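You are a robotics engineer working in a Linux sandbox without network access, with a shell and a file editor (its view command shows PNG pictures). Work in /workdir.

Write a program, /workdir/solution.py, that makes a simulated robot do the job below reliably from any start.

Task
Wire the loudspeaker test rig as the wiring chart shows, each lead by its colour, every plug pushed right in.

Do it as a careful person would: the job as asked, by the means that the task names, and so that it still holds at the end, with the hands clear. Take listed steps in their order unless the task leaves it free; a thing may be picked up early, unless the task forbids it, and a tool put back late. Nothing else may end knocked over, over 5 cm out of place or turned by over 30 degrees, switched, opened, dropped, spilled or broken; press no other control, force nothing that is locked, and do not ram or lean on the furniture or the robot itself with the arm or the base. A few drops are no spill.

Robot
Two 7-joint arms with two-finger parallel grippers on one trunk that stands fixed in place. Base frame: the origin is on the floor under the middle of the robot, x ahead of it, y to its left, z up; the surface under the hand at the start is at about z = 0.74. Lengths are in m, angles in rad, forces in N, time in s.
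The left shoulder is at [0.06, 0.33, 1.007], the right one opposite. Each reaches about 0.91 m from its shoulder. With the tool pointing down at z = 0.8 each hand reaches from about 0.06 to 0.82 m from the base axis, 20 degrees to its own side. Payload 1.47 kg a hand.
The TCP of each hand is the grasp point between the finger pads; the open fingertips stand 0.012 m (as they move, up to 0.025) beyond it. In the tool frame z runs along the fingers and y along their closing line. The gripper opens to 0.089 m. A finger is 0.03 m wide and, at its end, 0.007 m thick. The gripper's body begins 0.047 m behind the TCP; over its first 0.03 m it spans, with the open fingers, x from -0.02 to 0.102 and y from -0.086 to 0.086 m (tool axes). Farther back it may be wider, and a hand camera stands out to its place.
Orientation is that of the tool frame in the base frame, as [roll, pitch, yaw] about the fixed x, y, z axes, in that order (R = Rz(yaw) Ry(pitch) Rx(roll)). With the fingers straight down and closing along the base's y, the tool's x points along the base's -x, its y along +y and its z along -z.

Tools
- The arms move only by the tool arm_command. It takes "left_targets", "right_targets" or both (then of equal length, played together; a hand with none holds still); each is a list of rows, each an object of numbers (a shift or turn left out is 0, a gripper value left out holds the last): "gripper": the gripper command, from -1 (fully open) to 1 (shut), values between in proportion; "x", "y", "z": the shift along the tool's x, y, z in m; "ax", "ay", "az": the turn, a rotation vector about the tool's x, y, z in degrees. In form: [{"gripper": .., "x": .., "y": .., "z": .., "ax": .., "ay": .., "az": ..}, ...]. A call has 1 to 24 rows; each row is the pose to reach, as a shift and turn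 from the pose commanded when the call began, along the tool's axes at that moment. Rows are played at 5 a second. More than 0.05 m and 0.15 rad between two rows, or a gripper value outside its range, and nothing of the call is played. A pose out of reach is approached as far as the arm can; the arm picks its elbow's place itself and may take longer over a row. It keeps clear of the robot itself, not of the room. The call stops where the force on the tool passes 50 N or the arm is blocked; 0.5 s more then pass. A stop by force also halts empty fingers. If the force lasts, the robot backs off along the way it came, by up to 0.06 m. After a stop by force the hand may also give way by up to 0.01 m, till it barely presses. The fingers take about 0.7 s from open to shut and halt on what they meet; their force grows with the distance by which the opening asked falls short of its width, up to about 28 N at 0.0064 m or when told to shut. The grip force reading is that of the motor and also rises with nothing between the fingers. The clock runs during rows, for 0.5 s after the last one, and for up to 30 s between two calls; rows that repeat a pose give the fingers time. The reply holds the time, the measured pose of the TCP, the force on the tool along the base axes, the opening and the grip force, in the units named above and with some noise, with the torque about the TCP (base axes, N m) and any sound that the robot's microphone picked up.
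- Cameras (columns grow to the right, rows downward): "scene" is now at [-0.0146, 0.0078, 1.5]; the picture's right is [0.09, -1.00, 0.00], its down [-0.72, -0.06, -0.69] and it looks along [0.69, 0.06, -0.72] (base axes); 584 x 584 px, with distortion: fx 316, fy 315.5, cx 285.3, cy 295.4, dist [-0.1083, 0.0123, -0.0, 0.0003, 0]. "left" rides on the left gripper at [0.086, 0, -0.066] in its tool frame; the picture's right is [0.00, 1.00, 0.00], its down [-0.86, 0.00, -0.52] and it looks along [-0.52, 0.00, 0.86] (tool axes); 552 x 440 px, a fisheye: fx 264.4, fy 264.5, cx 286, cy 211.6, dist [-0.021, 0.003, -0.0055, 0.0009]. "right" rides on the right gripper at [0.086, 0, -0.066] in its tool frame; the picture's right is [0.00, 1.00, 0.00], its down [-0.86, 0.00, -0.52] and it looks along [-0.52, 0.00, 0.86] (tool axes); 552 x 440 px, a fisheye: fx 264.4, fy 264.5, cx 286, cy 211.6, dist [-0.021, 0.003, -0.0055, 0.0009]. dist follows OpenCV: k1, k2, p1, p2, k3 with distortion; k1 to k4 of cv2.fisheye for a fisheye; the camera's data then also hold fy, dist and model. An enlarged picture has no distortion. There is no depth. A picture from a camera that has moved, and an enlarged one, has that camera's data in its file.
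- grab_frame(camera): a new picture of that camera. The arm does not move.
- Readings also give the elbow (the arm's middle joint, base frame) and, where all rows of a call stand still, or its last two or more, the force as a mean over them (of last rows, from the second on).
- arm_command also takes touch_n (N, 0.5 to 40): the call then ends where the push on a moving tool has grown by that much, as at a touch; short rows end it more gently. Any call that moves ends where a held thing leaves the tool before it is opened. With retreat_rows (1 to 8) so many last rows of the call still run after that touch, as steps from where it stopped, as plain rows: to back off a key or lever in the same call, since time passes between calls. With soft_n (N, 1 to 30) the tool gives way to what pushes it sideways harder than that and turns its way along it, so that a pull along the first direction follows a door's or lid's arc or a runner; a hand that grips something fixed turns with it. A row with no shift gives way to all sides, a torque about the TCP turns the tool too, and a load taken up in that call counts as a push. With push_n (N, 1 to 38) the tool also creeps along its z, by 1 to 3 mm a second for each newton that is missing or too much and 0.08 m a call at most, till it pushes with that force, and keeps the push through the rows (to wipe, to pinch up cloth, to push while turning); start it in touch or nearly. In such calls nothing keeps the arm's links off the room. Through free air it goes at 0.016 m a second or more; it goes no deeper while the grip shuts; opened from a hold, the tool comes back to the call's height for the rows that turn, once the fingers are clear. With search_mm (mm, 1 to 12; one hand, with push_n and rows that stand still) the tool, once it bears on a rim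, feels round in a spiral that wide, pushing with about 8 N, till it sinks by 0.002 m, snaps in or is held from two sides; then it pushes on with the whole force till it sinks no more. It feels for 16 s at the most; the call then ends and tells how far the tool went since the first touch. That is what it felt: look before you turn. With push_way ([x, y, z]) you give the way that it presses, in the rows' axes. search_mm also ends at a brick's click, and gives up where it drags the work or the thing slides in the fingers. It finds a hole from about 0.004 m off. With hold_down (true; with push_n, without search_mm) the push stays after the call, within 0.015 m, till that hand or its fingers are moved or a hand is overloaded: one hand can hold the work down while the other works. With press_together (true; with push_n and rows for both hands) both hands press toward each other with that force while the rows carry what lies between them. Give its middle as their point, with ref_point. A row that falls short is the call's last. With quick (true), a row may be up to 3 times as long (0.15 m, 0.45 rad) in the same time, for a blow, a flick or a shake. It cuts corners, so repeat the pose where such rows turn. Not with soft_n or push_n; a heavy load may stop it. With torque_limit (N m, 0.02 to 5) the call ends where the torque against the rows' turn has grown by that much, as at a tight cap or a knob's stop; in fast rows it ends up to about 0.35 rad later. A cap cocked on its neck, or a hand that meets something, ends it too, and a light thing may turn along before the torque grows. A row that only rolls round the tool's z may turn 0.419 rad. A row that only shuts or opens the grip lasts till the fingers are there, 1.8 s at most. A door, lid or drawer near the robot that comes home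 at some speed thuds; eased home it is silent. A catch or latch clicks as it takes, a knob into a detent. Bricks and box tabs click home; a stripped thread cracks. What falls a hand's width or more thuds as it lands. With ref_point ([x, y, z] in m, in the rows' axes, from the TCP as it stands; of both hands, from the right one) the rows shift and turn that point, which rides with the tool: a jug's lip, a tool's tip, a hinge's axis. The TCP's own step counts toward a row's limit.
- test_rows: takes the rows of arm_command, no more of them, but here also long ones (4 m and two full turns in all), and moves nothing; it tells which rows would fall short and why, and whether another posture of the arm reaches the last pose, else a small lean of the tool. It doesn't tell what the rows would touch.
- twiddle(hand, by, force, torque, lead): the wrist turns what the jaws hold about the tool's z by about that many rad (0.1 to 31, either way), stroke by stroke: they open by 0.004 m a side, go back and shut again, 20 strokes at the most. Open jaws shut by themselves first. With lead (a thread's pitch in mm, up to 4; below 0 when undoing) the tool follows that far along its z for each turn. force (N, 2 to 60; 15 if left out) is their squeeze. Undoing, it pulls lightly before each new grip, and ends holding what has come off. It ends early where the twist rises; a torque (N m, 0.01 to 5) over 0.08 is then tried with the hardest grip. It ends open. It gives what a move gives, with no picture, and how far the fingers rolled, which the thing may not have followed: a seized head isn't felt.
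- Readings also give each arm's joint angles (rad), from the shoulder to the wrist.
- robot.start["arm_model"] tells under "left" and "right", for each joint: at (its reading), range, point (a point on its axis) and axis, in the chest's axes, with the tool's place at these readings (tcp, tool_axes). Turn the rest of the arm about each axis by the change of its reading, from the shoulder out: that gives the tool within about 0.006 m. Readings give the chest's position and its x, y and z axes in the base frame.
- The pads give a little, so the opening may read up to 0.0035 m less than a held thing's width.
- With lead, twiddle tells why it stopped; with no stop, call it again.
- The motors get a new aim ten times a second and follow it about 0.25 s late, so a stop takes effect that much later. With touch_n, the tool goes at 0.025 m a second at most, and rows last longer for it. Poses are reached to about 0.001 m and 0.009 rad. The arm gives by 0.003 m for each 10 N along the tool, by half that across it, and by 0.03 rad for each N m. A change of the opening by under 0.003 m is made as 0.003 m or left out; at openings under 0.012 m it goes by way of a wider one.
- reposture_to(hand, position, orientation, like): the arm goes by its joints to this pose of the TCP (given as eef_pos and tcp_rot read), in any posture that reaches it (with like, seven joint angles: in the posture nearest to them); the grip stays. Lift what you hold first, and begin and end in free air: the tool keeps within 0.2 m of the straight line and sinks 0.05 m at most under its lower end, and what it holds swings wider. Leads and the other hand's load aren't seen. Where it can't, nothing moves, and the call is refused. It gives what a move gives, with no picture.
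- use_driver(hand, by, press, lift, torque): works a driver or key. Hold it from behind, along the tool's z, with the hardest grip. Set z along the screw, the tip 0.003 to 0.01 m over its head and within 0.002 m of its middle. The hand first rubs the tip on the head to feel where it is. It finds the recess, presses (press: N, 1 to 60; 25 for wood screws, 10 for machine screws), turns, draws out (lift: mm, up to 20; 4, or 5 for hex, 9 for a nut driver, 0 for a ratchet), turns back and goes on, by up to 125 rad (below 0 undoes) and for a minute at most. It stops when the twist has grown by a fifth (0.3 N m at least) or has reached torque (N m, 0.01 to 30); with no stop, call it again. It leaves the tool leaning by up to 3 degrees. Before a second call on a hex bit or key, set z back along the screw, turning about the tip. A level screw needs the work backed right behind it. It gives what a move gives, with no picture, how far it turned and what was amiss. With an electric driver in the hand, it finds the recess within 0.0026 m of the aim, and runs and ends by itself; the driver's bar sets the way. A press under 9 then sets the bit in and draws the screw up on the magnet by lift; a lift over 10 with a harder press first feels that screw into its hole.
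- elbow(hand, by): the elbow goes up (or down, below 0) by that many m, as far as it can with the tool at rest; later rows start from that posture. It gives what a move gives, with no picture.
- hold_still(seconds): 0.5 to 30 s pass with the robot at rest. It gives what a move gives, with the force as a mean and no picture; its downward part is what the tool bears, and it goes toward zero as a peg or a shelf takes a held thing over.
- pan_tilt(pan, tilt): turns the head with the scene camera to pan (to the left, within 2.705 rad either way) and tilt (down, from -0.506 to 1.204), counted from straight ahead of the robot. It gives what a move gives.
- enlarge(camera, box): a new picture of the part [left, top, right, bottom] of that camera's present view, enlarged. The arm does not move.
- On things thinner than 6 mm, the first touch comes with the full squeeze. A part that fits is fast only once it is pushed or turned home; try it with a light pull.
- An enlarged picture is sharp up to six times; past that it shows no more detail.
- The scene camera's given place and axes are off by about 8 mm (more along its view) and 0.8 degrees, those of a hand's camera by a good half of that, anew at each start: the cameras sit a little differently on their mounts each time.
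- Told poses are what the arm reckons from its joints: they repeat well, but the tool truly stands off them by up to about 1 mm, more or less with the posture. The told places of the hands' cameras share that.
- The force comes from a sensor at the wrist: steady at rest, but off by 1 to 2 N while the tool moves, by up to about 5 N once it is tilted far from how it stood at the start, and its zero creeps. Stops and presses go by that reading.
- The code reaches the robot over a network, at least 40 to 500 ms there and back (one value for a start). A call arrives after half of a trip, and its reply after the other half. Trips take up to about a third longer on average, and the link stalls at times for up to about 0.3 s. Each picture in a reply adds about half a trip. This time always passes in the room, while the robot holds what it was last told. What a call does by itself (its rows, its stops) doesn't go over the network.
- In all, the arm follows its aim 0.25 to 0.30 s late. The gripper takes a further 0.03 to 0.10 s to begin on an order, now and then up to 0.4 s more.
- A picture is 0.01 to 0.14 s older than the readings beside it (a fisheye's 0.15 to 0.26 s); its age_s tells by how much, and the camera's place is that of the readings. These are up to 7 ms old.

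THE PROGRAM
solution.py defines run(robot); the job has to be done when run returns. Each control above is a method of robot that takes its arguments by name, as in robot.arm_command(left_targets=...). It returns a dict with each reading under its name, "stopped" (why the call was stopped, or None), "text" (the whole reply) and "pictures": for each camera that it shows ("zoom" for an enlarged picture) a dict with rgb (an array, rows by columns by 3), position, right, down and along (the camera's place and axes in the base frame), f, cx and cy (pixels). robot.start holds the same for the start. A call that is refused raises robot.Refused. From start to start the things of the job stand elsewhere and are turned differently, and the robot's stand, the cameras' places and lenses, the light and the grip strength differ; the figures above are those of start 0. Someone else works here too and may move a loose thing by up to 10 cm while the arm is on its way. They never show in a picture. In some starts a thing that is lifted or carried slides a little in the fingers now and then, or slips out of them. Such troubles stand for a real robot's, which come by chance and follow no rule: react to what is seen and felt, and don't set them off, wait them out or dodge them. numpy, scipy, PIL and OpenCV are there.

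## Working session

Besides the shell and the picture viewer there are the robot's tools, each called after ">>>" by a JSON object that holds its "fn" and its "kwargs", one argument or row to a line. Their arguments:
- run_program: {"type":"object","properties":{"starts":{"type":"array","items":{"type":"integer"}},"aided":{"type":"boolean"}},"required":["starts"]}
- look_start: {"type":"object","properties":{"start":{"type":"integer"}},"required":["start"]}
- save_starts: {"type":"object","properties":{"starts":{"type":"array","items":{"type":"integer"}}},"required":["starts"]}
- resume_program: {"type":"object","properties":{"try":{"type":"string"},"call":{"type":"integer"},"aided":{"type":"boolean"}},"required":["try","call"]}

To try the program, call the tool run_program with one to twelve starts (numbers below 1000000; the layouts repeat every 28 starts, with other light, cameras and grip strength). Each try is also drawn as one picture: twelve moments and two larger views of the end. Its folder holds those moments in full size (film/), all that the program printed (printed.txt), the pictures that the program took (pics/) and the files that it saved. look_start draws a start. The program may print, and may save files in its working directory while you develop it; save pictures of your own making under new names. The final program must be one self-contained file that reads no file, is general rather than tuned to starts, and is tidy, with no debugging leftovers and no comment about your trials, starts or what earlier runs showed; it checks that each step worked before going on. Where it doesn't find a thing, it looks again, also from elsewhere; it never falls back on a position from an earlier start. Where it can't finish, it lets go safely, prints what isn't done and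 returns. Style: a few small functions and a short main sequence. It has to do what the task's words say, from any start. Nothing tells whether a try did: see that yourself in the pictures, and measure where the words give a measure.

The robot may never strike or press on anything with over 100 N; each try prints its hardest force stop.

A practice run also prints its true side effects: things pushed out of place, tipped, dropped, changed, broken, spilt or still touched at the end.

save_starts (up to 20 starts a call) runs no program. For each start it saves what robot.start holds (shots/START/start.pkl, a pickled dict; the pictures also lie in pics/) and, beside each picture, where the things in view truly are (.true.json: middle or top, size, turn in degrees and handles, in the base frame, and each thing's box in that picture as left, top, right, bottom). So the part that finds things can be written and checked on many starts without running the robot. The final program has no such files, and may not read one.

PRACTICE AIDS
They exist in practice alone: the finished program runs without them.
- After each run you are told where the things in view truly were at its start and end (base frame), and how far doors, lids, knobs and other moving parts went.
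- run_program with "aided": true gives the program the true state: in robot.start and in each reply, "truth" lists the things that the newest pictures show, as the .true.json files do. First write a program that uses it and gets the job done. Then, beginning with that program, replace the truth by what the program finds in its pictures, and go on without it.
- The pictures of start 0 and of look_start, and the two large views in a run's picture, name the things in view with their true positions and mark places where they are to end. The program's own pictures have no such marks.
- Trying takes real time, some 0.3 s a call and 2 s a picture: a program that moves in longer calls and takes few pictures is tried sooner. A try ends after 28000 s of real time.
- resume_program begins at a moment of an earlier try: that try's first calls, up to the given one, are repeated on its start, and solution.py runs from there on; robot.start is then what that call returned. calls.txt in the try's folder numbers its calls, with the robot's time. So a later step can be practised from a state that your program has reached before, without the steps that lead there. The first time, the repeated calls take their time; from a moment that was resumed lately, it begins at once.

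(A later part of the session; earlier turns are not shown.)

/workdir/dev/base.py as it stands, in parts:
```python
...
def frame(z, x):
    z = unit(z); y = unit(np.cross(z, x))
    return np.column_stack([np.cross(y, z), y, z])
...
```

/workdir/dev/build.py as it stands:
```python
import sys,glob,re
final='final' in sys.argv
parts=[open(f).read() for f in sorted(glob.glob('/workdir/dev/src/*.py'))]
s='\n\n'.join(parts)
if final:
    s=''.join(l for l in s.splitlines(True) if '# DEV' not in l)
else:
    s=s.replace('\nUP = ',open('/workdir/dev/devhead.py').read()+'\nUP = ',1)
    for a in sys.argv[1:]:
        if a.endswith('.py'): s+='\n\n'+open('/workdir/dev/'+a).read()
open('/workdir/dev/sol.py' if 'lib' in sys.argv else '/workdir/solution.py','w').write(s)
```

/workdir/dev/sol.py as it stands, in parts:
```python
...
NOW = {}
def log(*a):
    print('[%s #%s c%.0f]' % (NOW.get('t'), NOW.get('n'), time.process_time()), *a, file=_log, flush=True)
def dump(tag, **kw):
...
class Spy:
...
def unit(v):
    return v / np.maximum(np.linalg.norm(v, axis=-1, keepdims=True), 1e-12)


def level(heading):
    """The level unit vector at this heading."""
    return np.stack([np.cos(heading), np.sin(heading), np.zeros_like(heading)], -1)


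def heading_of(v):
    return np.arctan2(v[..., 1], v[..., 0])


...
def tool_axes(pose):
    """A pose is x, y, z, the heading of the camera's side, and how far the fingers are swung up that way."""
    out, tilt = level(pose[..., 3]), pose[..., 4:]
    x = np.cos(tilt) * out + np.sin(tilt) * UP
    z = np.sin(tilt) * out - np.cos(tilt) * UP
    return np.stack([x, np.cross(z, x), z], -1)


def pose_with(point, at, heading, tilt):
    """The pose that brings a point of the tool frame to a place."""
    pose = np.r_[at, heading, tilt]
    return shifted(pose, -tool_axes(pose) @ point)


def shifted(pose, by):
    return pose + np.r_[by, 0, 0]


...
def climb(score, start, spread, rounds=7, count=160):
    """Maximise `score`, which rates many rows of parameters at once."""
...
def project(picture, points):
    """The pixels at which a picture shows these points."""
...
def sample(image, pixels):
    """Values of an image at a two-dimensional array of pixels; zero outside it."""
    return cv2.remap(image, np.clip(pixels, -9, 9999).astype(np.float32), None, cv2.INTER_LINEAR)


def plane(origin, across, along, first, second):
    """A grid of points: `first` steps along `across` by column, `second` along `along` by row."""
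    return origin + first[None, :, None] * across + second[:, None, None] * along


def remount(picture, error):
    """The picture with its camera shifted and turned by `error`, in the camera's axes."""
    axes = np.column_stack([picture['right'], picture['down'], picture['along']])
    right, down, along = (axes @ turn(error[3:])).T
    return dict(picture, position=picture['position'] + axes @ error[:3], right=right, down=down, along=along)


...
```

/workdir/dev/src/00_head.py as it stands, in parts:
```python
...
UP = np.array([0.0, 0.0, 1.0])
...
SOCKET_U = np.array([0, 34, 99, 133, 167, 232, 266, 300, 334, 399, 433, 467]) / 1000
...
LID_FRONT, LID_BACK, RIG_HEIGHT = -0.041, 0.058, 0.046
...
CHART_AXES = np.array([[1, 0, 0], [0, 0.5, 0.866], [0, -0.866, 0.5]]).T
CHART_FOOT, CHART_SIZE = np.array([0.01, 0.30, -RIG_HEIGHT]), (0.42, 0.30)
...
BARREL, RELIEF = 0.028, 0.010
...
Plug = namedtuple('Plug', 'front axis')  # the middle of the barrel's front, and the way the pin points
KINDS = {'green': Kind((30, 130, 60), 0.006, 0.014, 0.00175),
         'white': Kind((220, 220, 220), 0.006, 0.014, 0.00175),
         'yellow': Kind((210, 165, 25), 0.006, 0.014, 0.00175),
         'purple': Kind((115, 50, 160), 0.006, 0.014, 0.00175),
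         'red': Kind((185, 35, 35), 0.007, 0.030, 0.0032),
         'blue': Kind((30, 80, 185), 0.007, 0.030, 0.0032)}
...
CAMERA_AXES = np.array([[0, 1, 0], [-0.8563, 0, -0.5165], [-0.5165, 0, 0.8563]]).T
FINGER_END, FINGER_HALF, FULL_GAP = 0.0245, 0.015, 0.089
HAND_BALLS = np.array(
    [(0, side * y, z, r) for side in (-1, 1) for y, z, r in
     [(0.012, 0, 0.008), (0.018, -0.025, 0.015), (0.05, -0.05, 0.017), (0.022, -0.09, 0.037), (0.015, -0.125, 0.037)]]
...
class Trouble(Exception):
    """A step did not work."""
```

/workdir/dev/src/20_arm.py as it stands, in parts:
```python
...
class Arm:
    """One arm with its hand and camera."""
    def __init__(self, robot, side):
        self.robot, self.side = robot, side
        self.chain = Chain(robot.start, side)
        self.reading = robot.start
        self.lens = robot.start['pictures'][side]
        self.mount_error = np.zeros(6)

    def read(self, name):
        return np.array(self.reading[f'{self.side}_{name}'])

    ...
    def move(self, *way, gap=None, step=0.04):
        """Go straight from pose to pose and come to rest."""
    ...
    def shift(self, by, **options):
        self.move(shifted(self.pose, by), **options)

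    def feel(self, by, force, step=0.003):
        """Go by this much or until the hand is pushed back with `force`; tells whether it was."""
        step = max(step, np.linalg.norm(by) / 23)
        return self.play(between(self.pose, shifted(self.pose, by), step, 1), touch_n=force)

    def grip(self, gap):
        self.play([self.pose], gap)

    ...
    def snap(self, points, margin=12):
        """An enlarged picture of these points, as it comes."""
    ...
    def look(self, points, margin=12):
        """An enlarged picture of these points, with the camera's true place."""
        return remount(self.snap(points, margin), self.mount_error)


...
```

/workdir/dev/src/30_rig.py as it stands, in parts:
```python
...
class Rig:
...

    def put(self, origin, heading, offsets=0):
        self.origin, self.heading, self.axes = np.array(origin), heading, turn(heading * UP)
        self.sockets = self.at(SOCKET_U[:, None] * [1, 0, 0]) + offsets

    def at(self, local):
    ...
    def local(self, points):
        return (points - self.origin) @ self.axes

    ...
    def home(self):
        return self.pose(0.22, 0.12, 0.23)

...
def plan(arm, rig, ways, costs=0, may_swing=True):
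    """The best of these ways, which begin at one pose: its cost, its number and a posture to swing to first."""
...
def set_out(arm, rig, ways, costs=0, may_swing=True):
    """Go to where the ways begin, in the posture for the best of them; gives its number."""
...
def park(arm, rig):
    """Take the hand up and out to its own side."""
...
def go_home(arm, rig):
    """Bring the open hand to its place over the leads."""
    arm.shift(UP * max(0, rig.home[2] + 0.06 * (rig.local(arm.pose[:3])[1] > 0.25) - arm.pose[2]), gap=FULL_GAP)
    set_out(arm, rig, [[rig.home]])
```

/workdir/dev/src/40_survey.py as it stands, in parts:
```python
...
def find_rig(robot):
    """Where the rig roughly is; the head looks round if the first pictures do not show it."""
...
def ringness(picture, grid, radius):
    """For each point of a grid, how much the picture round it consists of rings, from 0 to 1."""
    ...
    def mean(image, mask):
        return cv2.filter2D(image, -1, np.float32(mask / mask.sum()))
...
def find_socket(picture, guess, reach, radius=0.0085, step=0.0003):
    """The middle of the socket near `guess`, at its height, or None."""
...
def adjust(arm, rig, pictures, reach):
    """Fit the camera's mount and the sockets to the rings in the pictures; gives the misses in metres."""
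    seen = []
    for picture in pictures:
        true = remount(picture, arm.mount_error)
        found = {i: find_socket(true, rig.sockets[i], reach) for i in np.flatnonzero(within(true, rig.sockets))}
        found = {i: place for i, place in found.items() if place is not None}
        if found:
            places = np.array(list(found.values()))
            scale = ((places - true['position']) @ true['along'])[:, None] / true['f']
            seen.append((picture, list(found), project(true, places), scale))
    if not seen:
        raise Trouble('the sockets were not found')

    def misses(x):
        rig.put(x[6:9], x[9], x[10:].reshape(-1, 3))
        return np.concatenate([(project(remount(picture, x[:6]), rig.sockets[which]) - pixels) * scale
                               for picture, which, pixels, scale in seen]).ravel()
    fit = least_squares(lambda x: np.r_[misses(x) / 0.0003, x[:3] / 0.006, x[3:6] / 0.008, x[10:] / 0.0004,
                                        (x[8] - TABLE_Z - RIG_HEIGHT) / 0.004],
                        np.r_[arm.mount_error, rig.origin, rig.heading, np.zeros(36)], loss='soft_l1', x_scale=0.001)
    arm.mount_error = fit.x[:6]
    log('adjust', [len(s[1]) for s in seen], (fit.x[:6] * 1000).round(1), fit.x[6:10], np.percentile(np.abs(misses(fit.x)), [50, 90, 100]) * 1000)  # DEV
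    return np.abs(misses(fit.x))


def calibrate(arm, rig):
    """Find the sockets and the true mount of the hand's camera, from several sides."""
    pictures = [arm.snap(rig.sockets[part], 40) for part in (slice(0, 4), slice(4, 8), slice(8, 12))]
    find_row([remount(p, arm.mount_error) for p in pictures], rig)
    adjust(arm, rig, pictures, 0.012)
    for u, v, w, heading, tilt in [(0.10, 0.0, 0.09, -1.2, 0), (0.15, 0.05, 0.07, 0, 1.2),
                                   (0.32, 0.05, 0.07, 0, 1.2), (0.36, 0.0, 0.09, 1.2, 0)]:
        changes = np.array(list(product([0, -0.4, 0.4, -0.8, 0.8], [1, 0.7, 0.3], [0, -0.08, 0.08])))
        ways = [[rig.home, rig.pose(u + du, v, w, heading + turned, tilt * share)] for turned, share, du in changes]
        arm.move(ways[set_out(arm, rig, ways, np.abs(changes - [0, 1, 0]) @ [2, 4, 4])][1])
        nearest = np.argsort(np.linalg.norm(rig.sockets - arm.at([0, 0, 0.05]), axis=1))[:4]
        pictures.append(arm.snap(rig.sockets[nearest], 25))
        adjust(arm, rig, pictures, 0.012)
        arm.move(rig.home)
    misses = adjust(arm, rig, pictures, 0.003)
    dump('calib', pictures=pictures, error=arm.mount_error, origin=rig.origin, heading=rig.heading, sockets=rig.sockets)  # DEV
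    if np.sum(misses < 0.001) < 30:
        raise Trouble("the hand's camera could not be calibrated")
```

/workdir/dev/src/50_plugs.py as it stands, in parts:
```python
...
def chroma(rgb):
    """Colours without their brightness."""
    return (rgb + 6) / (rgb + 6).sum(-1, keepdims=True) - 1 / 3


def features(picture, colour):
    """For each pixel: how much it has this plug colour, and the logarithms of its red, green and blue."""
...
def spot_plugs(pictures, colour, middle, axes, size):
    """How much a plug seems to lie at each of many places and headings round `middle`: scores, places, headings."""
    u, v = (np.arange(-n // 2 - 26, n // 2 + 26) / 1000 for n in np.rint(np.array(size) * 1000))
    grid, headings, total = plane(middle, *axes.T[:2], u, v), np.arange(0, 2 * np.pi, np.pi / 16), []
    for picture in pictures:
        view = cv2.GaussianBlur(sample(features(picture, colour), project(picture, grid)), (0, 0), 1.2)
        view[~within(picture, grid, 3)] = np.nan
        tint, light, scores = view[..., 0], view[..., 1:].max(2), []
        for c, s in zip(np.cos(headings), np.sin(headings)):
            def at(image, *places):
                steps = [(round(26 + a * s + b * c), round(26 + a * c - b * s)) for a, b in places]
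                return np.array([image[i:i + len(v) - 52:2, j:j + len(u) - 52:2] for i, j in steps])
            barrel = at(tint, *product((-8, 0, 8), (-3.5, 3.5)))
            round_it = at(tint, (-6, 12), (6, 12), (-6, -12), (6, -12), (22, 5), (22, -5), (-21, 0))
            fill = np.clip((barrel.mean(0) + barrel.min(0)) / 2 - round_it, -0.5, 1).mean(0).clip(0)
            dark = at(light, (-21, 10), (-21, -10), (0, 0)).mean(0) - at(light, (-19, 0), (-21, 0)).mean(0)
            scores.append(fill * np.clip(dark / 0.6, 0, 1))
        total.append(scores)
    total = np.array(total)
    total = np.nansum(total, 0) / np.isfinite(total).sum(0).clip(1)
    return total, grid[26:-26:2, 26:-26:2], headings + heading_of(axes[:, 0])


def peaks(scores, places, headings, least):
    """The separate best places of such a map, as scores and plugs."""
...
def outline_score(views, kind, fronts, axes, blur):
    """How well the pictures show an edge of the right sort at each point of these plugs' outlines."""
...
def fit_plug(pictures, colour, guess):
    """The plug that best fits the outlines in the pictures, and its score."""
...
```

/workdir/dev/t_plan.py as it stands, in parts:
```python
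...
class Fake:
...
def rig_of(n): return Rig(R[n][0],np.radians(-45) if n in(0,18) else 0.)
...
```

```bash
cd /workdir && python3 - <<'EOF'
s=open('dev/src/50_plugs.py').read()
s=s.replace("np.arange(-n // 2 - 26, n // 2 + 26)","np.arange(-n // 2 - 34, n // 2 + 34)").replace("round(26 + a * s + b * c), round(26 + a * c - b * s)","round(34 + a * s + b * c), round(34 + a * c - b * s)").replace("len(v) - 52:2, j:j + len(u) - 52:2","len(v) - 68:2, j:j + len(u) - 68:2").replace("grid[26:-26:2, 26:-26:2]","grid[34:-34:2, 34:-34:2]")
s=s.replace("            scores.append(fill * np.clip(dark / 0.6, 0, 1))\n","            cord = np.fmax.reduce(at(tint, *product((-31,), (-6, -3, 0, 3, 6))), initial=0)\n            scores.append(fill * np.clip(dark / 0.6, 0, 1) * np.clip(0.5 + cord, 0, 1))\n")
s+='''

def fit_held(arm, picture, colour, guess):
    """The plug between the fingers, in the tool frame, and its score."""
    views, axes, tcp = [(picture, features(picture, colour))], arm.axes, arm.at([0, 0, 0])

    def plugs(x):
        axis = np.column_stack([-np.cos(x[:, 3]), 0 * x[:, 3], np.sin(x[:, 3])])
        return x[:, :3] + axis * BARREL / 2, axis

    def score(x):
        front, axis = plugs(x)
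        seen = outline_score(views, KINDS[colour], tcp + front @ axes.T, axis @ axes.T, blur).mean(1)
        return seen - 0.01 * np.log1p(np.sum(np.square((x - start) / [0.002, 0.0005, 0.0015, 0.08]), 1))
    x = start = np.r_[guess.front - guess.axis * BARREL / 2, np.arcsin(guess.axis[2])]
    for blur, spread in (0.0016, 1.0), (0.0008, 0.5), (0.0004, 0.2):
        x, best = climb(score, x, spread * np.array([0.003, 0.0005, 0.003, 0.12]))
    front, axis = plugs(x[None])
    return best, Plug(front[0], axis[0])
'''
open('dev/src/50_plugs.py','w').write(s)

s=open('dev/src/20_arm.py').read()
s=s.replace("        self.mount_error = np.zeros(6)\n","        self.mount_error, self.cast = np.zeros(6), np.ones(3)\n")
s=s.replace("return remount(self.snap(points, margin), self.mount_error)","return dict(remount(self.snap(points, margin), self.mount_error), cast=self.cast)")
s=s.replace("with the camera's true place.","with the camera's true place and its colour cast.")
open('dev/src/20_arm.py','w').write(s)

s=open('dev/src/30_rig.py').read()
s=s.replace("def put(self, origin, heading, offsets=0):","def put(self, origin, heading):").replace(" + offsets\n","\n")
open('dev/src/30_rig.py','w').write(s)

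s=open('dev/src/40_survey.py').read()
s=s.replace("rig.put(x[6:9], x[9], x[10:].reshape(-1, 3))","rig.put(x[6:9], x[9])").replace(" x[10:] / 0.0004,\n","\n").replace(", rig.heading, np.zeros(36)]",", rig.heading]")
s=s.replace("""could not be calibrated")
""","""could not be calibrated")
    table = plane(rig.at([0.1, 0.08, -RIG_HEIGHT]), *rig.axes.T[:2], *np.tile(np.arange(0, 0.2, 0.004), (2, 1)))
    picture = arm.look(table.reshape(-1, 3))
    grey = np.median(sample(picture['rgb'], project(picture, table)), (0, 1))
    arm.cast = grey / grey.mean()


def chart_dots(picture, rig, step=0.001):
    \"\"\"The colours of the chart's twelve dots, and the chart's foot in the rig's frame.\"\"\"
    axes, u, up = rig.axes @ CHART_AXES, np.arange(-0.1, 0.56, step), np.arange(0.13, 0.25, step)
    grid = plane(rig.at(CHART_FOOT), axes[:, 0], axes[:, 1], u, up)
    discs = cv2.dilate(ringness(picture, grid, 0.014), np.ones((3, 3)))
    share = SOCKET_U / SOCKET_U[-1]
    heights = np.arange(0.14, 0.24, 0.002)
    rows = np.array([(start, width, height - rise, height + rise) for start, width, height, rise in product(
        np.arange(-0.09, 0.14, 0.002), np.arange(0.34, 0.41, 0.003), heights, np.arange(-0.008, 0.009, 0.004))])
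    columns = np.rint((rows[:, :1] + rows[:, 1:2] * share - u[0]) / step).astype(int)
    lines = np.rint((rows[:, 2:3] + (rows[:, 3:] - rows[:, 2:3]) * share - up[0]) / step).astype(int)
    best = discs[lines, columns].mean(1).argmax()
    flat = cv2.GaussianBlur(sample(picture['rgb'], project(picture, grid)), (0, 0), 2)
    log('chart', discs[lines[best], columns[best]].round(2), rows[best])  # DEV
    return flat[lines[best], columns[best]] / picture['cast'], grid[lines[best], columns[best]]


def read_chart(arm, rig):
    \"\"\"Which two sockets each colour joins.\"\"\"
    for u, tilt in (0.22, -0.4), (0.14, -0.55), (0.30, -0.3):
        way = [rig.home, rig.pose(u, 0.12, 0.23, 0, tilt)]
        set_out(arm, rig, [way])
        arm.move(way[1])
        picture = arm.look(rig.at([[-0.06, 0.39, 0.11], [0.54, 0.39, 0.11]]), 0)
        dump('chart', pictures=[picture], origin=rig.origin, heading=rig.heading)  # DEV
        arm.move(rig.home)
        colours, places = chart_dots(picture, rig)
        wanted = chroma(np.array([kind.rgb for kind in KINDS.values()]))
        nearest = np.linalg.norm(chroma(colours)[:, None] - 0.85 * wanted, axis=2).argmin(1)
        wiring = {colour: np.flatnonzero(nearest == k).tolist() for k, colour in enumerate(KINDS)}
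        if all(len(sockets) == 2 for sockets in wiring.values()):
            return wiring
    raise Trouble('the chart could not be read')
""")
open('dev/src/40_survey.py','w').write(s)
h=open('dev/src/00_head.py').read()
h=h.replace("FINGER_END, FINGER_HALF, FULL_GAP = 0.0245, 0.015, 0.089\n","FINGER_END, FINGER_HALF, FULL_GAP = 0.0245, 0.015, 0.089\nLEAN = np.radians(13)  # of the fingers over a plug's cord, so that the hand clears the lids with the plug upright\n")
open('dev/src/00_head.py','w').write(h)
EOF
cat > dev/src/60_work.py <<'EOF'
# ---------------------------------------------------------------- wiring

def nominal_hold(kind):
    """How a plug is meant to lie in the tool frame."""
    axis, below = np.array([-np.cos(LEAN), 0, np.sin(LEAN)]), np.array([np.sin(LEAN), 0, np.cos(LEAN)])
    return Plug([FINGER_HALF, 0, FINGER_END] + 0.033 * axis - (kind.radius - 0.0008) * below, axis)


def grasp_pose(kind, plug):
    return pose_with(nominal_hold(kind).front, plug.front, heading_of(-plug.axis), np.arcsin(-plug.axis[2]) - LEAN)


def seat_pose(hold, socket, heading):
    """The pose at which a plug held like this is upright and right in."""
    return pose_with(hold.front, socket, heading, np.arccos(hold.axis[2]))


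def wiring_way(rig, kind, plug, socket, heading, bend):
    """From home down to a plug, with it into its socket, and home again."""
    grasp = grasp_pose(kind, plug)
    seat = seat_pose(nominal_hold(kind), rig.sockets[socket], rig.home[3] + heading)
    back, above = -level(seat[3]), shifted(grasp, 0.07 * UP)
    gate = shifted(seat, (kind.pin + 0.03) * UP + 0.035 * back)
    halfway = np.r_[(above[:3] + gate[:3]) / 2 + 0.015 * UP, seat[3] + bend, 0.3]
    away = shifted(seat, 0.045 * back + 0.02 * UP)
    risen = np.r_[away[:3] + 0.04 * back + 0.09 * UP, away[3], 0.6]
    return Way(rig.home, above, grasp, above, halfway, gate, seat, away, risen, rig.home)


Way = namedtuple('Way', 'home above grasp lifted halfway gate seat away risen end')


def trailing_cost(rig, plug, socket):
    """How awkwardly the lead's other plug will lie once the first is in this socket."""
    reach = rig.local(plug.front)[:2] - [SOCKET_U[socket], 0]
    length = np.linalg.norm(reach)
    u, v = [SOCKET_U[socket], 0] + reach / length * np.clip(length, 0.24, 0.29)
    return 40 * (max(0, 0.0 - u) + max(0, u - 0.46) + max(0, 0.11 - v) + max(0, v - 0.26)) + 6 * max(0, 0.27 - length)


def survey(arm, rig):
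    """Pictures of the table from home."""
    return [arm.look(rig.at([[u, 0.05, -0.04], [u + 0.24, 0.3, -0.04]]), 0) for u in (-0.08, 0.11, 0.30)]


def loose_plugs(pictures, rig, colour, count):
    found = peaks(*spot_plugs(pictures, colour, rig.at([0.225, 0.18, -0.038]), rig.axes, (0.6, 0.26)), 0.4)
    log('  found', colour, [(round(float(s), 2), rig.local(p.front).round(3).tolist(), round(np.degrees(heading_of(p.axis) - rig.heading))) for s, p in found[:3]])  # DEV
    return [plug for _, plug in found[:count]]


def locate(arm, rig, colour, guess):
    """Look at a plug closely from two places; gives it as it truly lies."""
    above, middle = shifted(grasp_pose(KINDS[colour], guess), 0.07 * UP), guess.front - guess.axis * BARREL / 2
    side = level(above[3] + np.pi / 2)
    side *= np.sign(side @ (rig.home[:3] - middle))
    pictures, window = [], middle + 0.045 * np.array(list(product((-1, 1), (-1, 1), (0,))))
    for pose in shifted(above, 0.06 * side + 0.03 * UP), above:
        arm.move(pose)
        pictures.append(arm.look(window, 0))
    found = [peak for height in (0.007, 0.015, 0.024, 0.036, 0.053) for peak in peaks(
        *spot_plugs(pictures, colour, np.r_[middle[:2], rig.origin[2] - RIG_HEIGHT + height], np.eye(3), (0.06, 0.06)), 0.1)[:1]]
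    found = [plug for _, plug in sorted(found, key=lambda peak: -peak[0])[:2]] + [guess]
    score, plug = max((fit_plug(pictures, colour, plug) for plug in found), key=lambda fit: fit[0])
    log('  located', round(score, 2), rig.local(plug.front) * 1000 + [0, 0, 46], 'head', round(np.degrees(heading_of(plug.axis) - rig.heading)), 'dip', round(np.degrees(np.arcsin(-plug.axis[2]))), 'moved', (plug.front - guess.front) * 1000)  # DEV
    dump('locate', pictures=pictures, colour=colour, plug=plug, guess=guess, origin=rig.origin, heading=rig.heading)  # DEV
    if score < 0.38:
        raise Trouble(f'the {colour} plug is not where it was')
    return plug


def pick(arm, rig, kind, plug):
    """Take a plug by its barrel; gives how it lies in the tool frame."""
    table = rig.origin[2] - RIG_HEIGHT - 0.0005
    if abs(plug.axis[2]) < 0.1 and plug.front[2] - plug.axis[2] * BARREL / 2 < table + kind.radius + 0.0025:
        plug = Plug(np.r_[plug.front[:2], table + kind.radius], level(heading_of(plug.axis)))
    grasp, gap = grasp_pose(kind, plug), 2 * kind.radius + 0.009
    arm.move(shifted(grasp, 0.04 * UP), shifted(grasp, 0.014 * UP), gap=gap)
    lowest = min((grasp[:3] + tool_axes(grasp) @ [x, 0, FINGER_END])[2] for x in (-FINGER_HALF, FINGER_HALF)) - table
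    for _ in range(3):
        touched = arm.feel((grasp[2] - arm.pose[2] - 0.003 * (lowest < 0.002)) * UP, 4)
        high = arm.pose[2] - grasp[2]
        log('  down', touched, 'high', round(high * 1000, 1), 'lowest', round(lowest * 1000, 1), arm.read('force'))  # DEV
        if high < 0.0015 + max(0, -lowest):
            break
        arm.grip(gap + 0.014)
        arm.shift(0.008 * UP)
        arm.grip(gap - 0.002)
    else:
        raise Trouble('something lies in the way of the fingers')
    if touched:
        arm.shift(0.001 * UP)
    arm.grip(0)
    log('  gripped', arm.read('finger_gap'), arm.read('finger_force'), arm.read('force'))  # DEV
    if not holding(arm, kind):
        raise Trouble('the fingers did not close on the plug')
    return Plug((plug.front - arm.pose[:3]) @ arm.axes * [1, 0, 1], unit(plug.axis @ arm.axes * [1, 0, 1]))


def holding(arm, kind):
    return -0.003 < arm.read('finger_gap') - 2 * kind.radius < 0.0015


def aim(arm, rig, colour, hold, socket, heading):
    """Stand the held plug upright over its socket by sight; gives how it is held and the socket's place."""
    kind, place = KINDS[colour], rig.sockets[socket]
    for _ in range(4):
        arm.move(shifted(seat_pose(hold, place, heading), (kind.pin + 0.012) * UP), step=0.02)
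        if not holding(arm, kind):
            raise Trouble(f'the {colour} plug slipped out')
        picture = arm.look([arm.at(hold.front - 0.04 * hold.axis), place], 16)
        score, seen = fit_held(arm, picture, colour, hold)
        ring = find_socket(picture, rig.sockets[socket], 0.003, 0.0025 + 2 * kind.pin_radius, 0.0002)
        log('  aim', round(score, 2), seen.front * 1000, 'lean', round(np.degrees(np.arcsin(seen.axis[2])), 1), 'moved', (seen.front - hold.front) * 1000, 'ring', round(float(NOW['ring']), 2), None if ring is None else (ring - rig.sockets[socket]) * 1000, arm.read('force'))  # DEV
        dump('aim', pictures=[picture], colour=colour, hold=hold, seen=seen, tcp=arm.pose[:3], axes=arm.axes, socket=rig.sockets[socket], ring=ring)  # DEV
        settled = np.linalg.norm(seen.front - hold.front) < 0.002 and seen.axis @ hold.axis > np.cos(0.06)
        hold, place = seen, place if ring is None else ring
        if settled:
            return hold, place
    raise Trouble(f'the {colour} plug does not keep still in the fingers')


def insert(arm, rig, colour, hold, socket, heading):
    kind = KINDS[colour]
    for _ in range(4):
        hold, place = aim(arm, rig, colour, hold, socket, heading)
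        arm.move(shifted(seat_pose(hold, place, heading), (kind.pin + 0.004) * UP), step=0.02)

        def depth():
            return place[2] - arm.at(hold.front + kind.pin * hold.axis)[2]
        rest = arm.read('force')
        stopped = arm.feel(-0.011 * UP, 7, 0.002)
        log('  enter', stopped, 'depth', round(depth() * 1000, 1), arm.read('force') - rest, 'off', (arm.at(hold.front + kind.pin * hold.axis) - place) * 1000)  # DEV
        if depth() > 0.003:
            break
        dump('rim', pictures=[arm.look([arm.at(hold.front - 0.04 * hold.axis), place], 16)], colour=colour, hold=hold, seen=hold, tcp=arm.pose[:3], axes=arm.axes, socket=rig.sockets[socket], ring=place)  # DEV
        arm.shift(0.008 * UP)
    else:
        raise Trouble(f'the {colour} plug did not enter its socket')
    for force in (16, 24):
        stopped = arm.feel((depth() - kind.pin - 0.004) * UP, force - (arm.read('force') - rest)[2], 0.002)
        log('  push', stopped, 'depth', round(depth() * 1000, 1), arm.read('force') - rest, arm.reading.get('heard'))  # DEV
        if arm.reading.get('heard'):
            break
    dump('in', pictures=[arm.look([arm.at(hold.front - 0.04 * hold.axis), place], 16)], colour=colour, hold=hold, seen=hold, tcp=arm.pose[:3], axes=arm.axes, socket=rig.sockets[socket], ring=place)  # DEV
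    arm.grip(2 * kind.radius + 0.007)


def seating(arm, rig, colour, socket):
    """How far the plug in this socket stands proud, or None if none is seen there."""
    kind, place = KINDS[colour], rig.sockets[socket]
    picture = arm.look([place, place + 0.05 * UP], 16)
    heights = np.arange(-0.003, kind.pin, 0.0002)
    fronts, views = place + heights[:, None] * UP, [(picture, features(picture, colour))]
    scores = sum(outline_score(views, kind, fronts, np.tile(-UP, (len(fronts), 1)), blur).mean(1) for blur in (0.0005, 0.001)) / 2
    log('  seating', colour, socket, round(heights[scores.argmax()] * 1000, 1), round(scores.max(), 2))  # DEV
    dump('seat', pictures=[picture], colour=colour, socket=place, height=heights[scores.argmax()])  # DEV
    return heights[scores.argmax()] if scores.max() > 0.3 else None


def plug_in(arm, rig, colour, sockets):
    """Bring one plug of this lead into one of these sockets."""
    kind = KINDS[colour]
    pictures = survey(arm, rig)
    dump('survey', pictures=pictures, colour=colour, origin=rig.origin, heading=rig.heading)  # DEV
    plugs = loose_plugs(pictures, rig, colour, len(sockets))
    if not plugs:
        raise Trouble(f'no {colour} plug was found')
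    choices = list(product(range(len(plugs)), sockets, np.radians(np.arange(-45, 61, 15)), (-0.5, 0.3)))
    ways = [wiring_way(rig, kind, plugs[k], *rest) for k, *rest in choices]
    costs = [0.3 * abs(heading) + (trailing_cost(rig, plugs[1 - k], socket) if len(plugs) == 2 else 0)
             for k, socket, heading, _ in choices]
    k, socket, heading, bend = choices[set_out(arm, rig, ways, costs)]
    log('>>', colour, 'plug', k, 'socket', socket, 'heading', round(np.degrees(heading)), bend)  # DEV
    plug = locate(arm, rig, colour, plugs[k])
    way = wiring_way(rig, kind, plug, socket, heading, bend)
    hold = pick(arm, rig, kind, plug)
    arm.move(way.lifted, way.halfway, way.gate, step=0.03)
    insert(arm, rig, colour, hold, socket, way.seat[3])
    rig.filled.add(socket)
    arm.move(way.away, step=0.02)
    arm.grip(0.05)
    seating(arm, rig, colour, socket)
    arm.move(way.risen, way.end, gap=FULL_GAP)


def run(robot):
    robot = Spy(robot)  # DEV
    rig = find_rig(robot)
    left, right = Arm(robot, 'left'), Arm(robot, 'right')
    arm, idle = (right, left) if rig.heading < -0.4 else (left, right)
    park(idle, rig)
    go_home(arm, rig)
    calibrate(arm, rig)
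    wiring = read_chart(arm, rig)
    log(wiring)  # DEV
    for colour in ('green', 'white', 'red', 'yellow', 'blue', 'purple'):
        for attempt in range(3):
            sockets = [s for s in wiring[colour] if s not in rig.filled]
            if sockets:
                try:
                    plug_in(arm, rig, colour, sockets)
                except Trouble as trouble:
                    log('TROUBLE', trouble)  # DEV
                    arm.grip(0.024)
                    arm.shift(0.06 * UP)
                    go_home(arm, rig)
    log('END', sorted(rig.filled))  # DEV
EOF
python3 dev/build.py lib; cd dev; sed -i 's/^LEAN=.*//; s/^Plug=.*//' t_job.py; cat > t_job.py <<'EOF'
from t_plan import *
import json,sol
sol.log=lambda *a:None
if __name__=='__main__':
 for n in eval(sys.argv[1]):
    f=Fake(n); rig=rig_of(n); L,Rr=Arm(f,'left'),Arm(f,'right')
    arm=Rr if n in(0,18) else L
    go_home(arm,rig); print('start',n,rig.origin)
    kind=KINDS['green']
    for name,u,h in(('near',0.0,np.pi),('far',0.42,0)):
      plug=Plug(rig.at([u,0.17,-0.04]),level(np.array(rig.heading+h)))
      for s in (0,2,5,8,11):
        row=[]
        for hd in np.radians([-45,-30,-15,0,15,30,45,60]):
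            c,k,p=plan(arm,rig,[wiring_way(rig,kind,plug,s,hd,b) for b in (-.5,.3)])
            row.append('%4.1f/%-2d%s'%(c,NOW['worst'].argmax(),'ab'[k]) if k is not None else '   -    ')
        print(name.ljust(4),'%2d'%s,' '.join(row))
EOF
python3 t_job.py "[1,2,15,11]"
```

```text
start 1 [ 0.2912 -0.0391  0.786 ]
near  0  0.7/7 a  0.5/7 a  0.9/23a    -        -        -        -      1.7/0 b
near  2  0.6/7 a  0.3/7 a  0.4/15a  0.8/15a  1.5/23a    -        -      2.2/25b
near  5  1.2/7 b  0.3/7 b  0.3/15a  0.5/15a  0.5/23a    -        -        -    
near  8    -        -      0.5/0 a  0.5/15a  0.4/15a  0.7/12a    -        -    
near 11    -        -        -      1.8/0 b  0.5/15a  0.5/12a  1.3/12a    -    
far   0  0.7/7 b  0.5/7 b  0.7/23b    -        -        -        -        -    
far   2  0.8/7 a  0.6/7 b  0.6/15b  0.9/23b  1.5/23a    -        -        -    
far   5  1.9/0 b  0.6/7 b  0.6/15b  0.7/15b  0.7/23b    -        -        -    
far   8    -        -      0.7/15b  0.7/15b  0.6/15b  0.9/25a    -        -    
far  11    -        -        -        -      0.7/0 b  0.6/12a  1.6/25a    -    
start 2 [0.29  0.025 0.786]
near  0  0.7/7 a  0.5/7 a  0.8/23a    -        -        -        -        -    
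near  2  0.7/7 b  0.4/7 b  0.4/15a  0.8/23b  1.2/23a    -        -        -    
near  5  1.0/7 a  0.6/7 b  0.5/15b  0.6/15b  0.6/23b  1.0/23a    -        -    
near  8    -        -      0.6/15a  0.7/15a  0.6/15a  0.7/12a    -        -    
near 11    -        -        -      0.9/15a  0.6/15a  0.6/12a  1.1/12a    -    
far   0  0.9/7 b  0.6/7 b  0.9/23b  2.6/23b    -        -        -        -    
far   2  0.9/7 a  0.6/7 b  0.6/15b  1.0/23b  1.3/23b    -        -        -    
far   5  1.1/7 b  0.7/7 a  0.7/15b  0.8/15b  0.7/23a  1.1/23a    -        -    
far   8    -        -      0.7/15b  0.8/15b  0.7/15a  0.9/23a    -        -    
far  11    -        -        -      1.5/23b  0.8/0 a  0.7/12a  1.6/12a    -    
start 15 [0.295 0.115 0.786]
near  0  1.1/7 b  0.9/7 a  1.1/23a    -        -        -        -        -    
near  2  1.0/7 a  0.7/7 a  0.8/15a  1.1/15a  1.3/23a    -        -        -    
near  5  1.1/7 b  0.6/7 b  0.6/15a  0.8/15a  0.7/15a  0.9/25a    -        -    
near  8    -        -      0.6/15b  0.7/15a  0.6/15a  0.6/12a  1.6/25a    -    
near 11    -        -        -      0.9/15a  0.5/15b  0.6/12a  0.9/12a    -    
far   0  1.1/7 b  0.7/7 a  0.8/23a  1.7/23a    -        -        -        -    
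far   2  1.0/7 a  0.7/7 a  0.7/23b  0.9/15a  1.3/23b    -        -        -    
far   5  1.1/7 a  0.8/7 a  0.7/23b  0.9/15b  0.7/23a  1.2/23a    -        -    
far   8    -        -      0.8/23a  0.9/15a  0.7/23a  0.8/23a  2.1/23a    -    
far  11    -        -        -      1.3/15b  0.8/23a  0.8/12a  1.6/23a    -    
start 11 [0.345 0.12  0.786]
near  0  0.9/7 a  0.6/7 a  0.7/23a  1.2/23a    -        -        -        -    
near  2  0.8/7 b  0.5/7 a  0.5/15a  0.7/15a  0.8/23b  1.3/23a    -        -    
near  5    -      0.6/7 a  0.5/15b  0.6/15b  0.5/15a  0.7/12a  2.9/0 b    -    
near  8    -        -      0.8/25a  0.7/15a  0.5/15a  0.6/12a  1.1/12a    -    
near 11    -        -        -        -      0.6/15a  0.6/12a  1.0/12a  1.7/12a
far   0  0.9/7 a  0.6/7 b  0.6/15b  1.0/15a    -        -        -        -    
far   2  0.9/7 a  0.6/7 a  0.7/23b  0.8/15b  1.0/23b  1.8/23b    -        -    
far   5    -      0.8/7 b  0.7/23a  0.8/15a  0.7/23a  1.1/23a    -        -    
far   8    -        -      1.1/3 b  0.9/15a  0.7/23a  0.7/12a  2.2/23a    -    
far  11    -        -        -        -      0.9/0 b  1.1/23b  1.5/23a    -    
```

```bash
cd /workdir && python3 dev/build.py
```

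```text
(no output)
```

>>> {"fn": "run_program", "kwargs": {
  "starts": [3,5,10]
}}

```text
start 3: the program ran to its end; ended at 498 s after 350 calls; force stops 0; side effects: none; picture: runs/011_start3/film.png
truly, at the start (base frame, m): green lead middle [0.47, 0.12, 0.743]; green plug middle [0.277, 0.117, 0.746], turned -92.0 degrees; green plug middle [0.663, 0.125, 0.746], turned 93.0 degrees; white lead middle [0.521, 0.155, 0.743]; white plug middle [0.328, 0.147, 0.746], turned -90.0 degrees; white plug middle [0.714, 0.164, 0.746], turned 95.0 degrees; red lead middle [0.547, 0.195, 0.743]; red plug middle [0.346, 0.195, 0.747], turned -93.0 degrees; red plug middle [0.748, 0.195, 0.747], turned 92.0 degrees; yellow lead middle [0.523, 0.225, 0.743]; yellow plug middle [0.33, 0.225, 0.746], turned 102.0 degrees; blue lead middle [0.547, 0.255, 0.743]; blue plug middle [0.346, 0.255, 0.747], turned -94.0 degrees; blue plug middle [0.748, 0.255, 0.747], turned 93.0 degrees; purple lead middle [0.527, 0.286, 0.743]; purple plug middle [0.334, 0.286, 0.746], turned 102.0 degrees
truly, at the end (base frame, m): green lead middle [0.443, -0.025, 0.838]; green plug middle [0.528, 0.017, 0.803], turned -104.0 degrees; green plug middle [0.33, 0.017, 0.802], turned -39.0 degrees; white lead middle [0.397, 0.009, 0.835]; white plug middle [0.395, 0.017, 0.803], turned -107.0 degrees; white plug middle [0.296, 0.017, 0.798], turned 129.0 degrees; red lead middle [0.65, 0.013, 0.826]; red plug middle [0.763, 0.017, 0.8], turned -133.0 degrees; yellow lead middle [0.56, 0.02, 0.822]; yellow plug middle [0.429, 0.017, 0.801], turned -103.0 degrees; blue lead middle [0.675, -0.004, 0.902]; blue plug middle [0.596, 0.016, 0.803], turned -70.0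 degrees; purple lead middle [0.566, 0.024, 0.84]; purple plug middle [0.562, 0.017, 0.799], turned -105.0 degrees; purple plug middle [0.463, 0.017, 0.798], turned 103.0 degrees; wiring chart middle [0.508, 0.418, 0.873], turned -1.0 degrees

start 5: the program ran to its end; ended at 747 s after 451 calls; force stops 0; side effects: rig green lead a on the floor; rig green lead b on the floor; picture: runs/011_start5/film.png
truly, at the start (base frame, m): green lead middle [0.608, 0.081, 0.743]; green plug middle [0.415, 0.077, 0.746], turned -91.0 degrees; green plug middle [0.801, 0.086, 0.746], turned 93.0 degrees; white lead middle [0.475, 0.107, 0.743]; white plug middle [0.282, 0.1, 0.746], turned -90.0 degrees; white plug middle [0.668, 0.116, 0.746], turned 92.0 degrees; red lead middle [0.584, 0.143, 0.743]; red plug middle [0.383, 0.144, 0.747], turned -94.0 degrees; red plug middle [0.785, 0.142, 0.747], turned 92.0 degrees; yellow lead middle [0.523, 0.175, 0.743]; yellow plug middle [0.33, 0.175, 0.746], turned 102.0 degrees; yellow plug middle [0.716, 0.175, 0.746], turned 96.0 degrees; blue lead middle [0.547, 0.205, 0.743]; blue plug middle [0.346, 0.205, 0.747], turned -94.0 degrees; blue plug middle [0.748, 0.205, 0.747], turned 93.0 degrees; purple lead middle [0.523, 0.235, 0.743]
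truly, at the end (base frame, m): green lead middle [0.346, -0.331, 0.007]; green plug middle [0.357, -0.492, 0.006], turned -112.0 degrees; green plug middle [0.344, -0.151, 0.006], turned 39.0 degrees; white lead middle [0.304, -0.13, 0.84]; white plug middle [0.277, -0.13, 0.746], turned 44.0 degrees; white plug middle [0.296, -0.033, 0.801], turned 31.0 degrees; red lead middle [0.653, -0.038, 0.853]; red plug middle [0.763, -0.033, 0.801], turned -110.0 degrees; red plug middle [0.63, -0.033, 0.801], turned 110.0 degrees; yellow lead middle [0.417, -0.131, 0.841]; yellow plug middle [0.385, -0.131, 0.746], turned 27.0 degrees; yellow plug middle [0.429, -0.034, 0.803], turned 90.0 degrees; blue lead middle [0.674, -0.051, 0.906]; blue plug middle [0.596, -0.033, 0.803], turned -70.0 degrees; blue plug middle [0.729, -0.033, 0.798], turned 114.0 degrees; purple lead middle [0.562, -0.024, 0.828]

start 10: the program crashed; ended at 117 s after 68 calls; force stops 0; side effects: rig green lead is still touched; picture: runs/011_start10/film.png
truly, at the start (base frame, m): green lead middle [0.525, 0.181, 0.743]; green plug middle [0.332, 0.186, 0.746], turned -94.0 degrees; green plug middle [0.718, 0.177, 0.746], turned 91.0 degrees; white lead middle [0.523, 0.215, 0.743]; white plug middle [0.33, 0.215, 0.746], turned -93.0 degrees; white plug middle [0.716, 0.216, 0.746], turned 92.0 degrees; red lead middle [0.547, 0.245, 0.743]; red plug middle [0.346, 0.245, 0.747], turned -93.0 degrees; red plug middle [0.748, 0.246, 0.747], turned 92.0 degrees; yellow lead middle [0.523, 0.275, 0.743]; yellow plug middle [0.33, 0.275, 0.746], turned 102.0 degrees; yellow plug middle [0.716, 0.275, 0.746], turned 96.0 degrees; blue lead middle [0.547, 0.305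, 0.743]; blue plug middle [0.346, 0.305, 0.747], turned -94.0 degrees; blue plug middle [0.748, 0.305, 0.747], turned 93.0 degrees; purple lead middle [0.543, 0.339, 0.743]
truly, at the end (base frame, m): green lead middle [0.44, 0.06, 0.897]; green plug middle [0.528, 0.067, 0.802], turned -115.0 degrees; green plug middle [0.341, 0.107, 0.81], turned 3.0 degrees; white lead middle [0.523, 0.215, 0.743]; white plug middle [0.33, 0.215, 0.746], turned -93.0 degrees; white plug middle [0.716, 0.216, 0.746], turned 92.0 degrees; red lead middle [0.547, 0.245, 0.743]; red plug middle [0.346, 0.245, 0.747], turned -93.0 degrees; red plug middle [0.748, 0.246, 0.747], turned 92.0 degrees; yellow lead middle [0.523, 0.275, 0.743]; yellow plug middle [0.33, 0.275, 0.746], turned 102.0 degrees; yellow plug middle [0.716, 0.275, 0.746], turned 96.0 degrees; blue lead middle [0.547, 0.305, 0.743]; blue plug middle [0.346, 0.305, 0.747], turned -94.0 degrees; blue plug middle [0.748, 0.305, 0.747], turned 93.0 degrees; purple lead middle [0.543, 0.339, 0.743]
Traceback (most recent call last):
  File "solution.py", line 949, in run
    plug_in(arm, rig, colour, sockets)
    ~~~~~~~^^^^^^^^^^^^^^^^^^^^^^^^^^^
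  File "solution.py", line 926, in plug_in
    insert(arm, rig, colour, hold, socket, way.seat[3])
    ~~~~~~^^^^^^^^^^^^^^^^^^^^^^^^^^^^^^^^^^^^^^^^^^^^^
  File "solution.py", line 873, in insert
    hold, place = aim(arm, rig, colour, hold, socket, heading)
                  ~~~^^^^^^^^^^^^^^^^^^^^^^^^^^^^^^^^^^^^^^^^^
  File "solution.py", line 855, in aim
    arm.move(shifted(seat_pose(hold, place, heading), (kind.pin + 0.012) * UP), step=0.02)
    ~~~~~~~~^^^^^^^^^^^^^^^^^^^^^^^^^^^^^^^^^^^^^^^^^^^^^^^^^^^^^^^^^^^^^^^^^^^^^^^^^^^^^^
  File "solution.py", line 292, in move
    raise Trouble(f'the {self.side} arm did not get there')
<run_path>.Trouble: the left arm did not get there

During handling of the above exception, another exception occurred:

Traceback (most recent call last):
  File "solution.py", line 953, in run
    arm.shift(0.06 * UP)
    ~~~~~~~~~^^^^^^^^^^^
  File "solution.py", line 296, in shift
    self.move(shifted(self.pose, by), **options)
    ~~~~~~~~~^^^^^^^^^^^^^^^^^^^^^^^^^^^^^^^^^^^
  File "solution.py", line 292, in move
    raise Trouble(f'the {self.side} arm did not get there')
<run_path>.Trouble: the left arm did not get there
```

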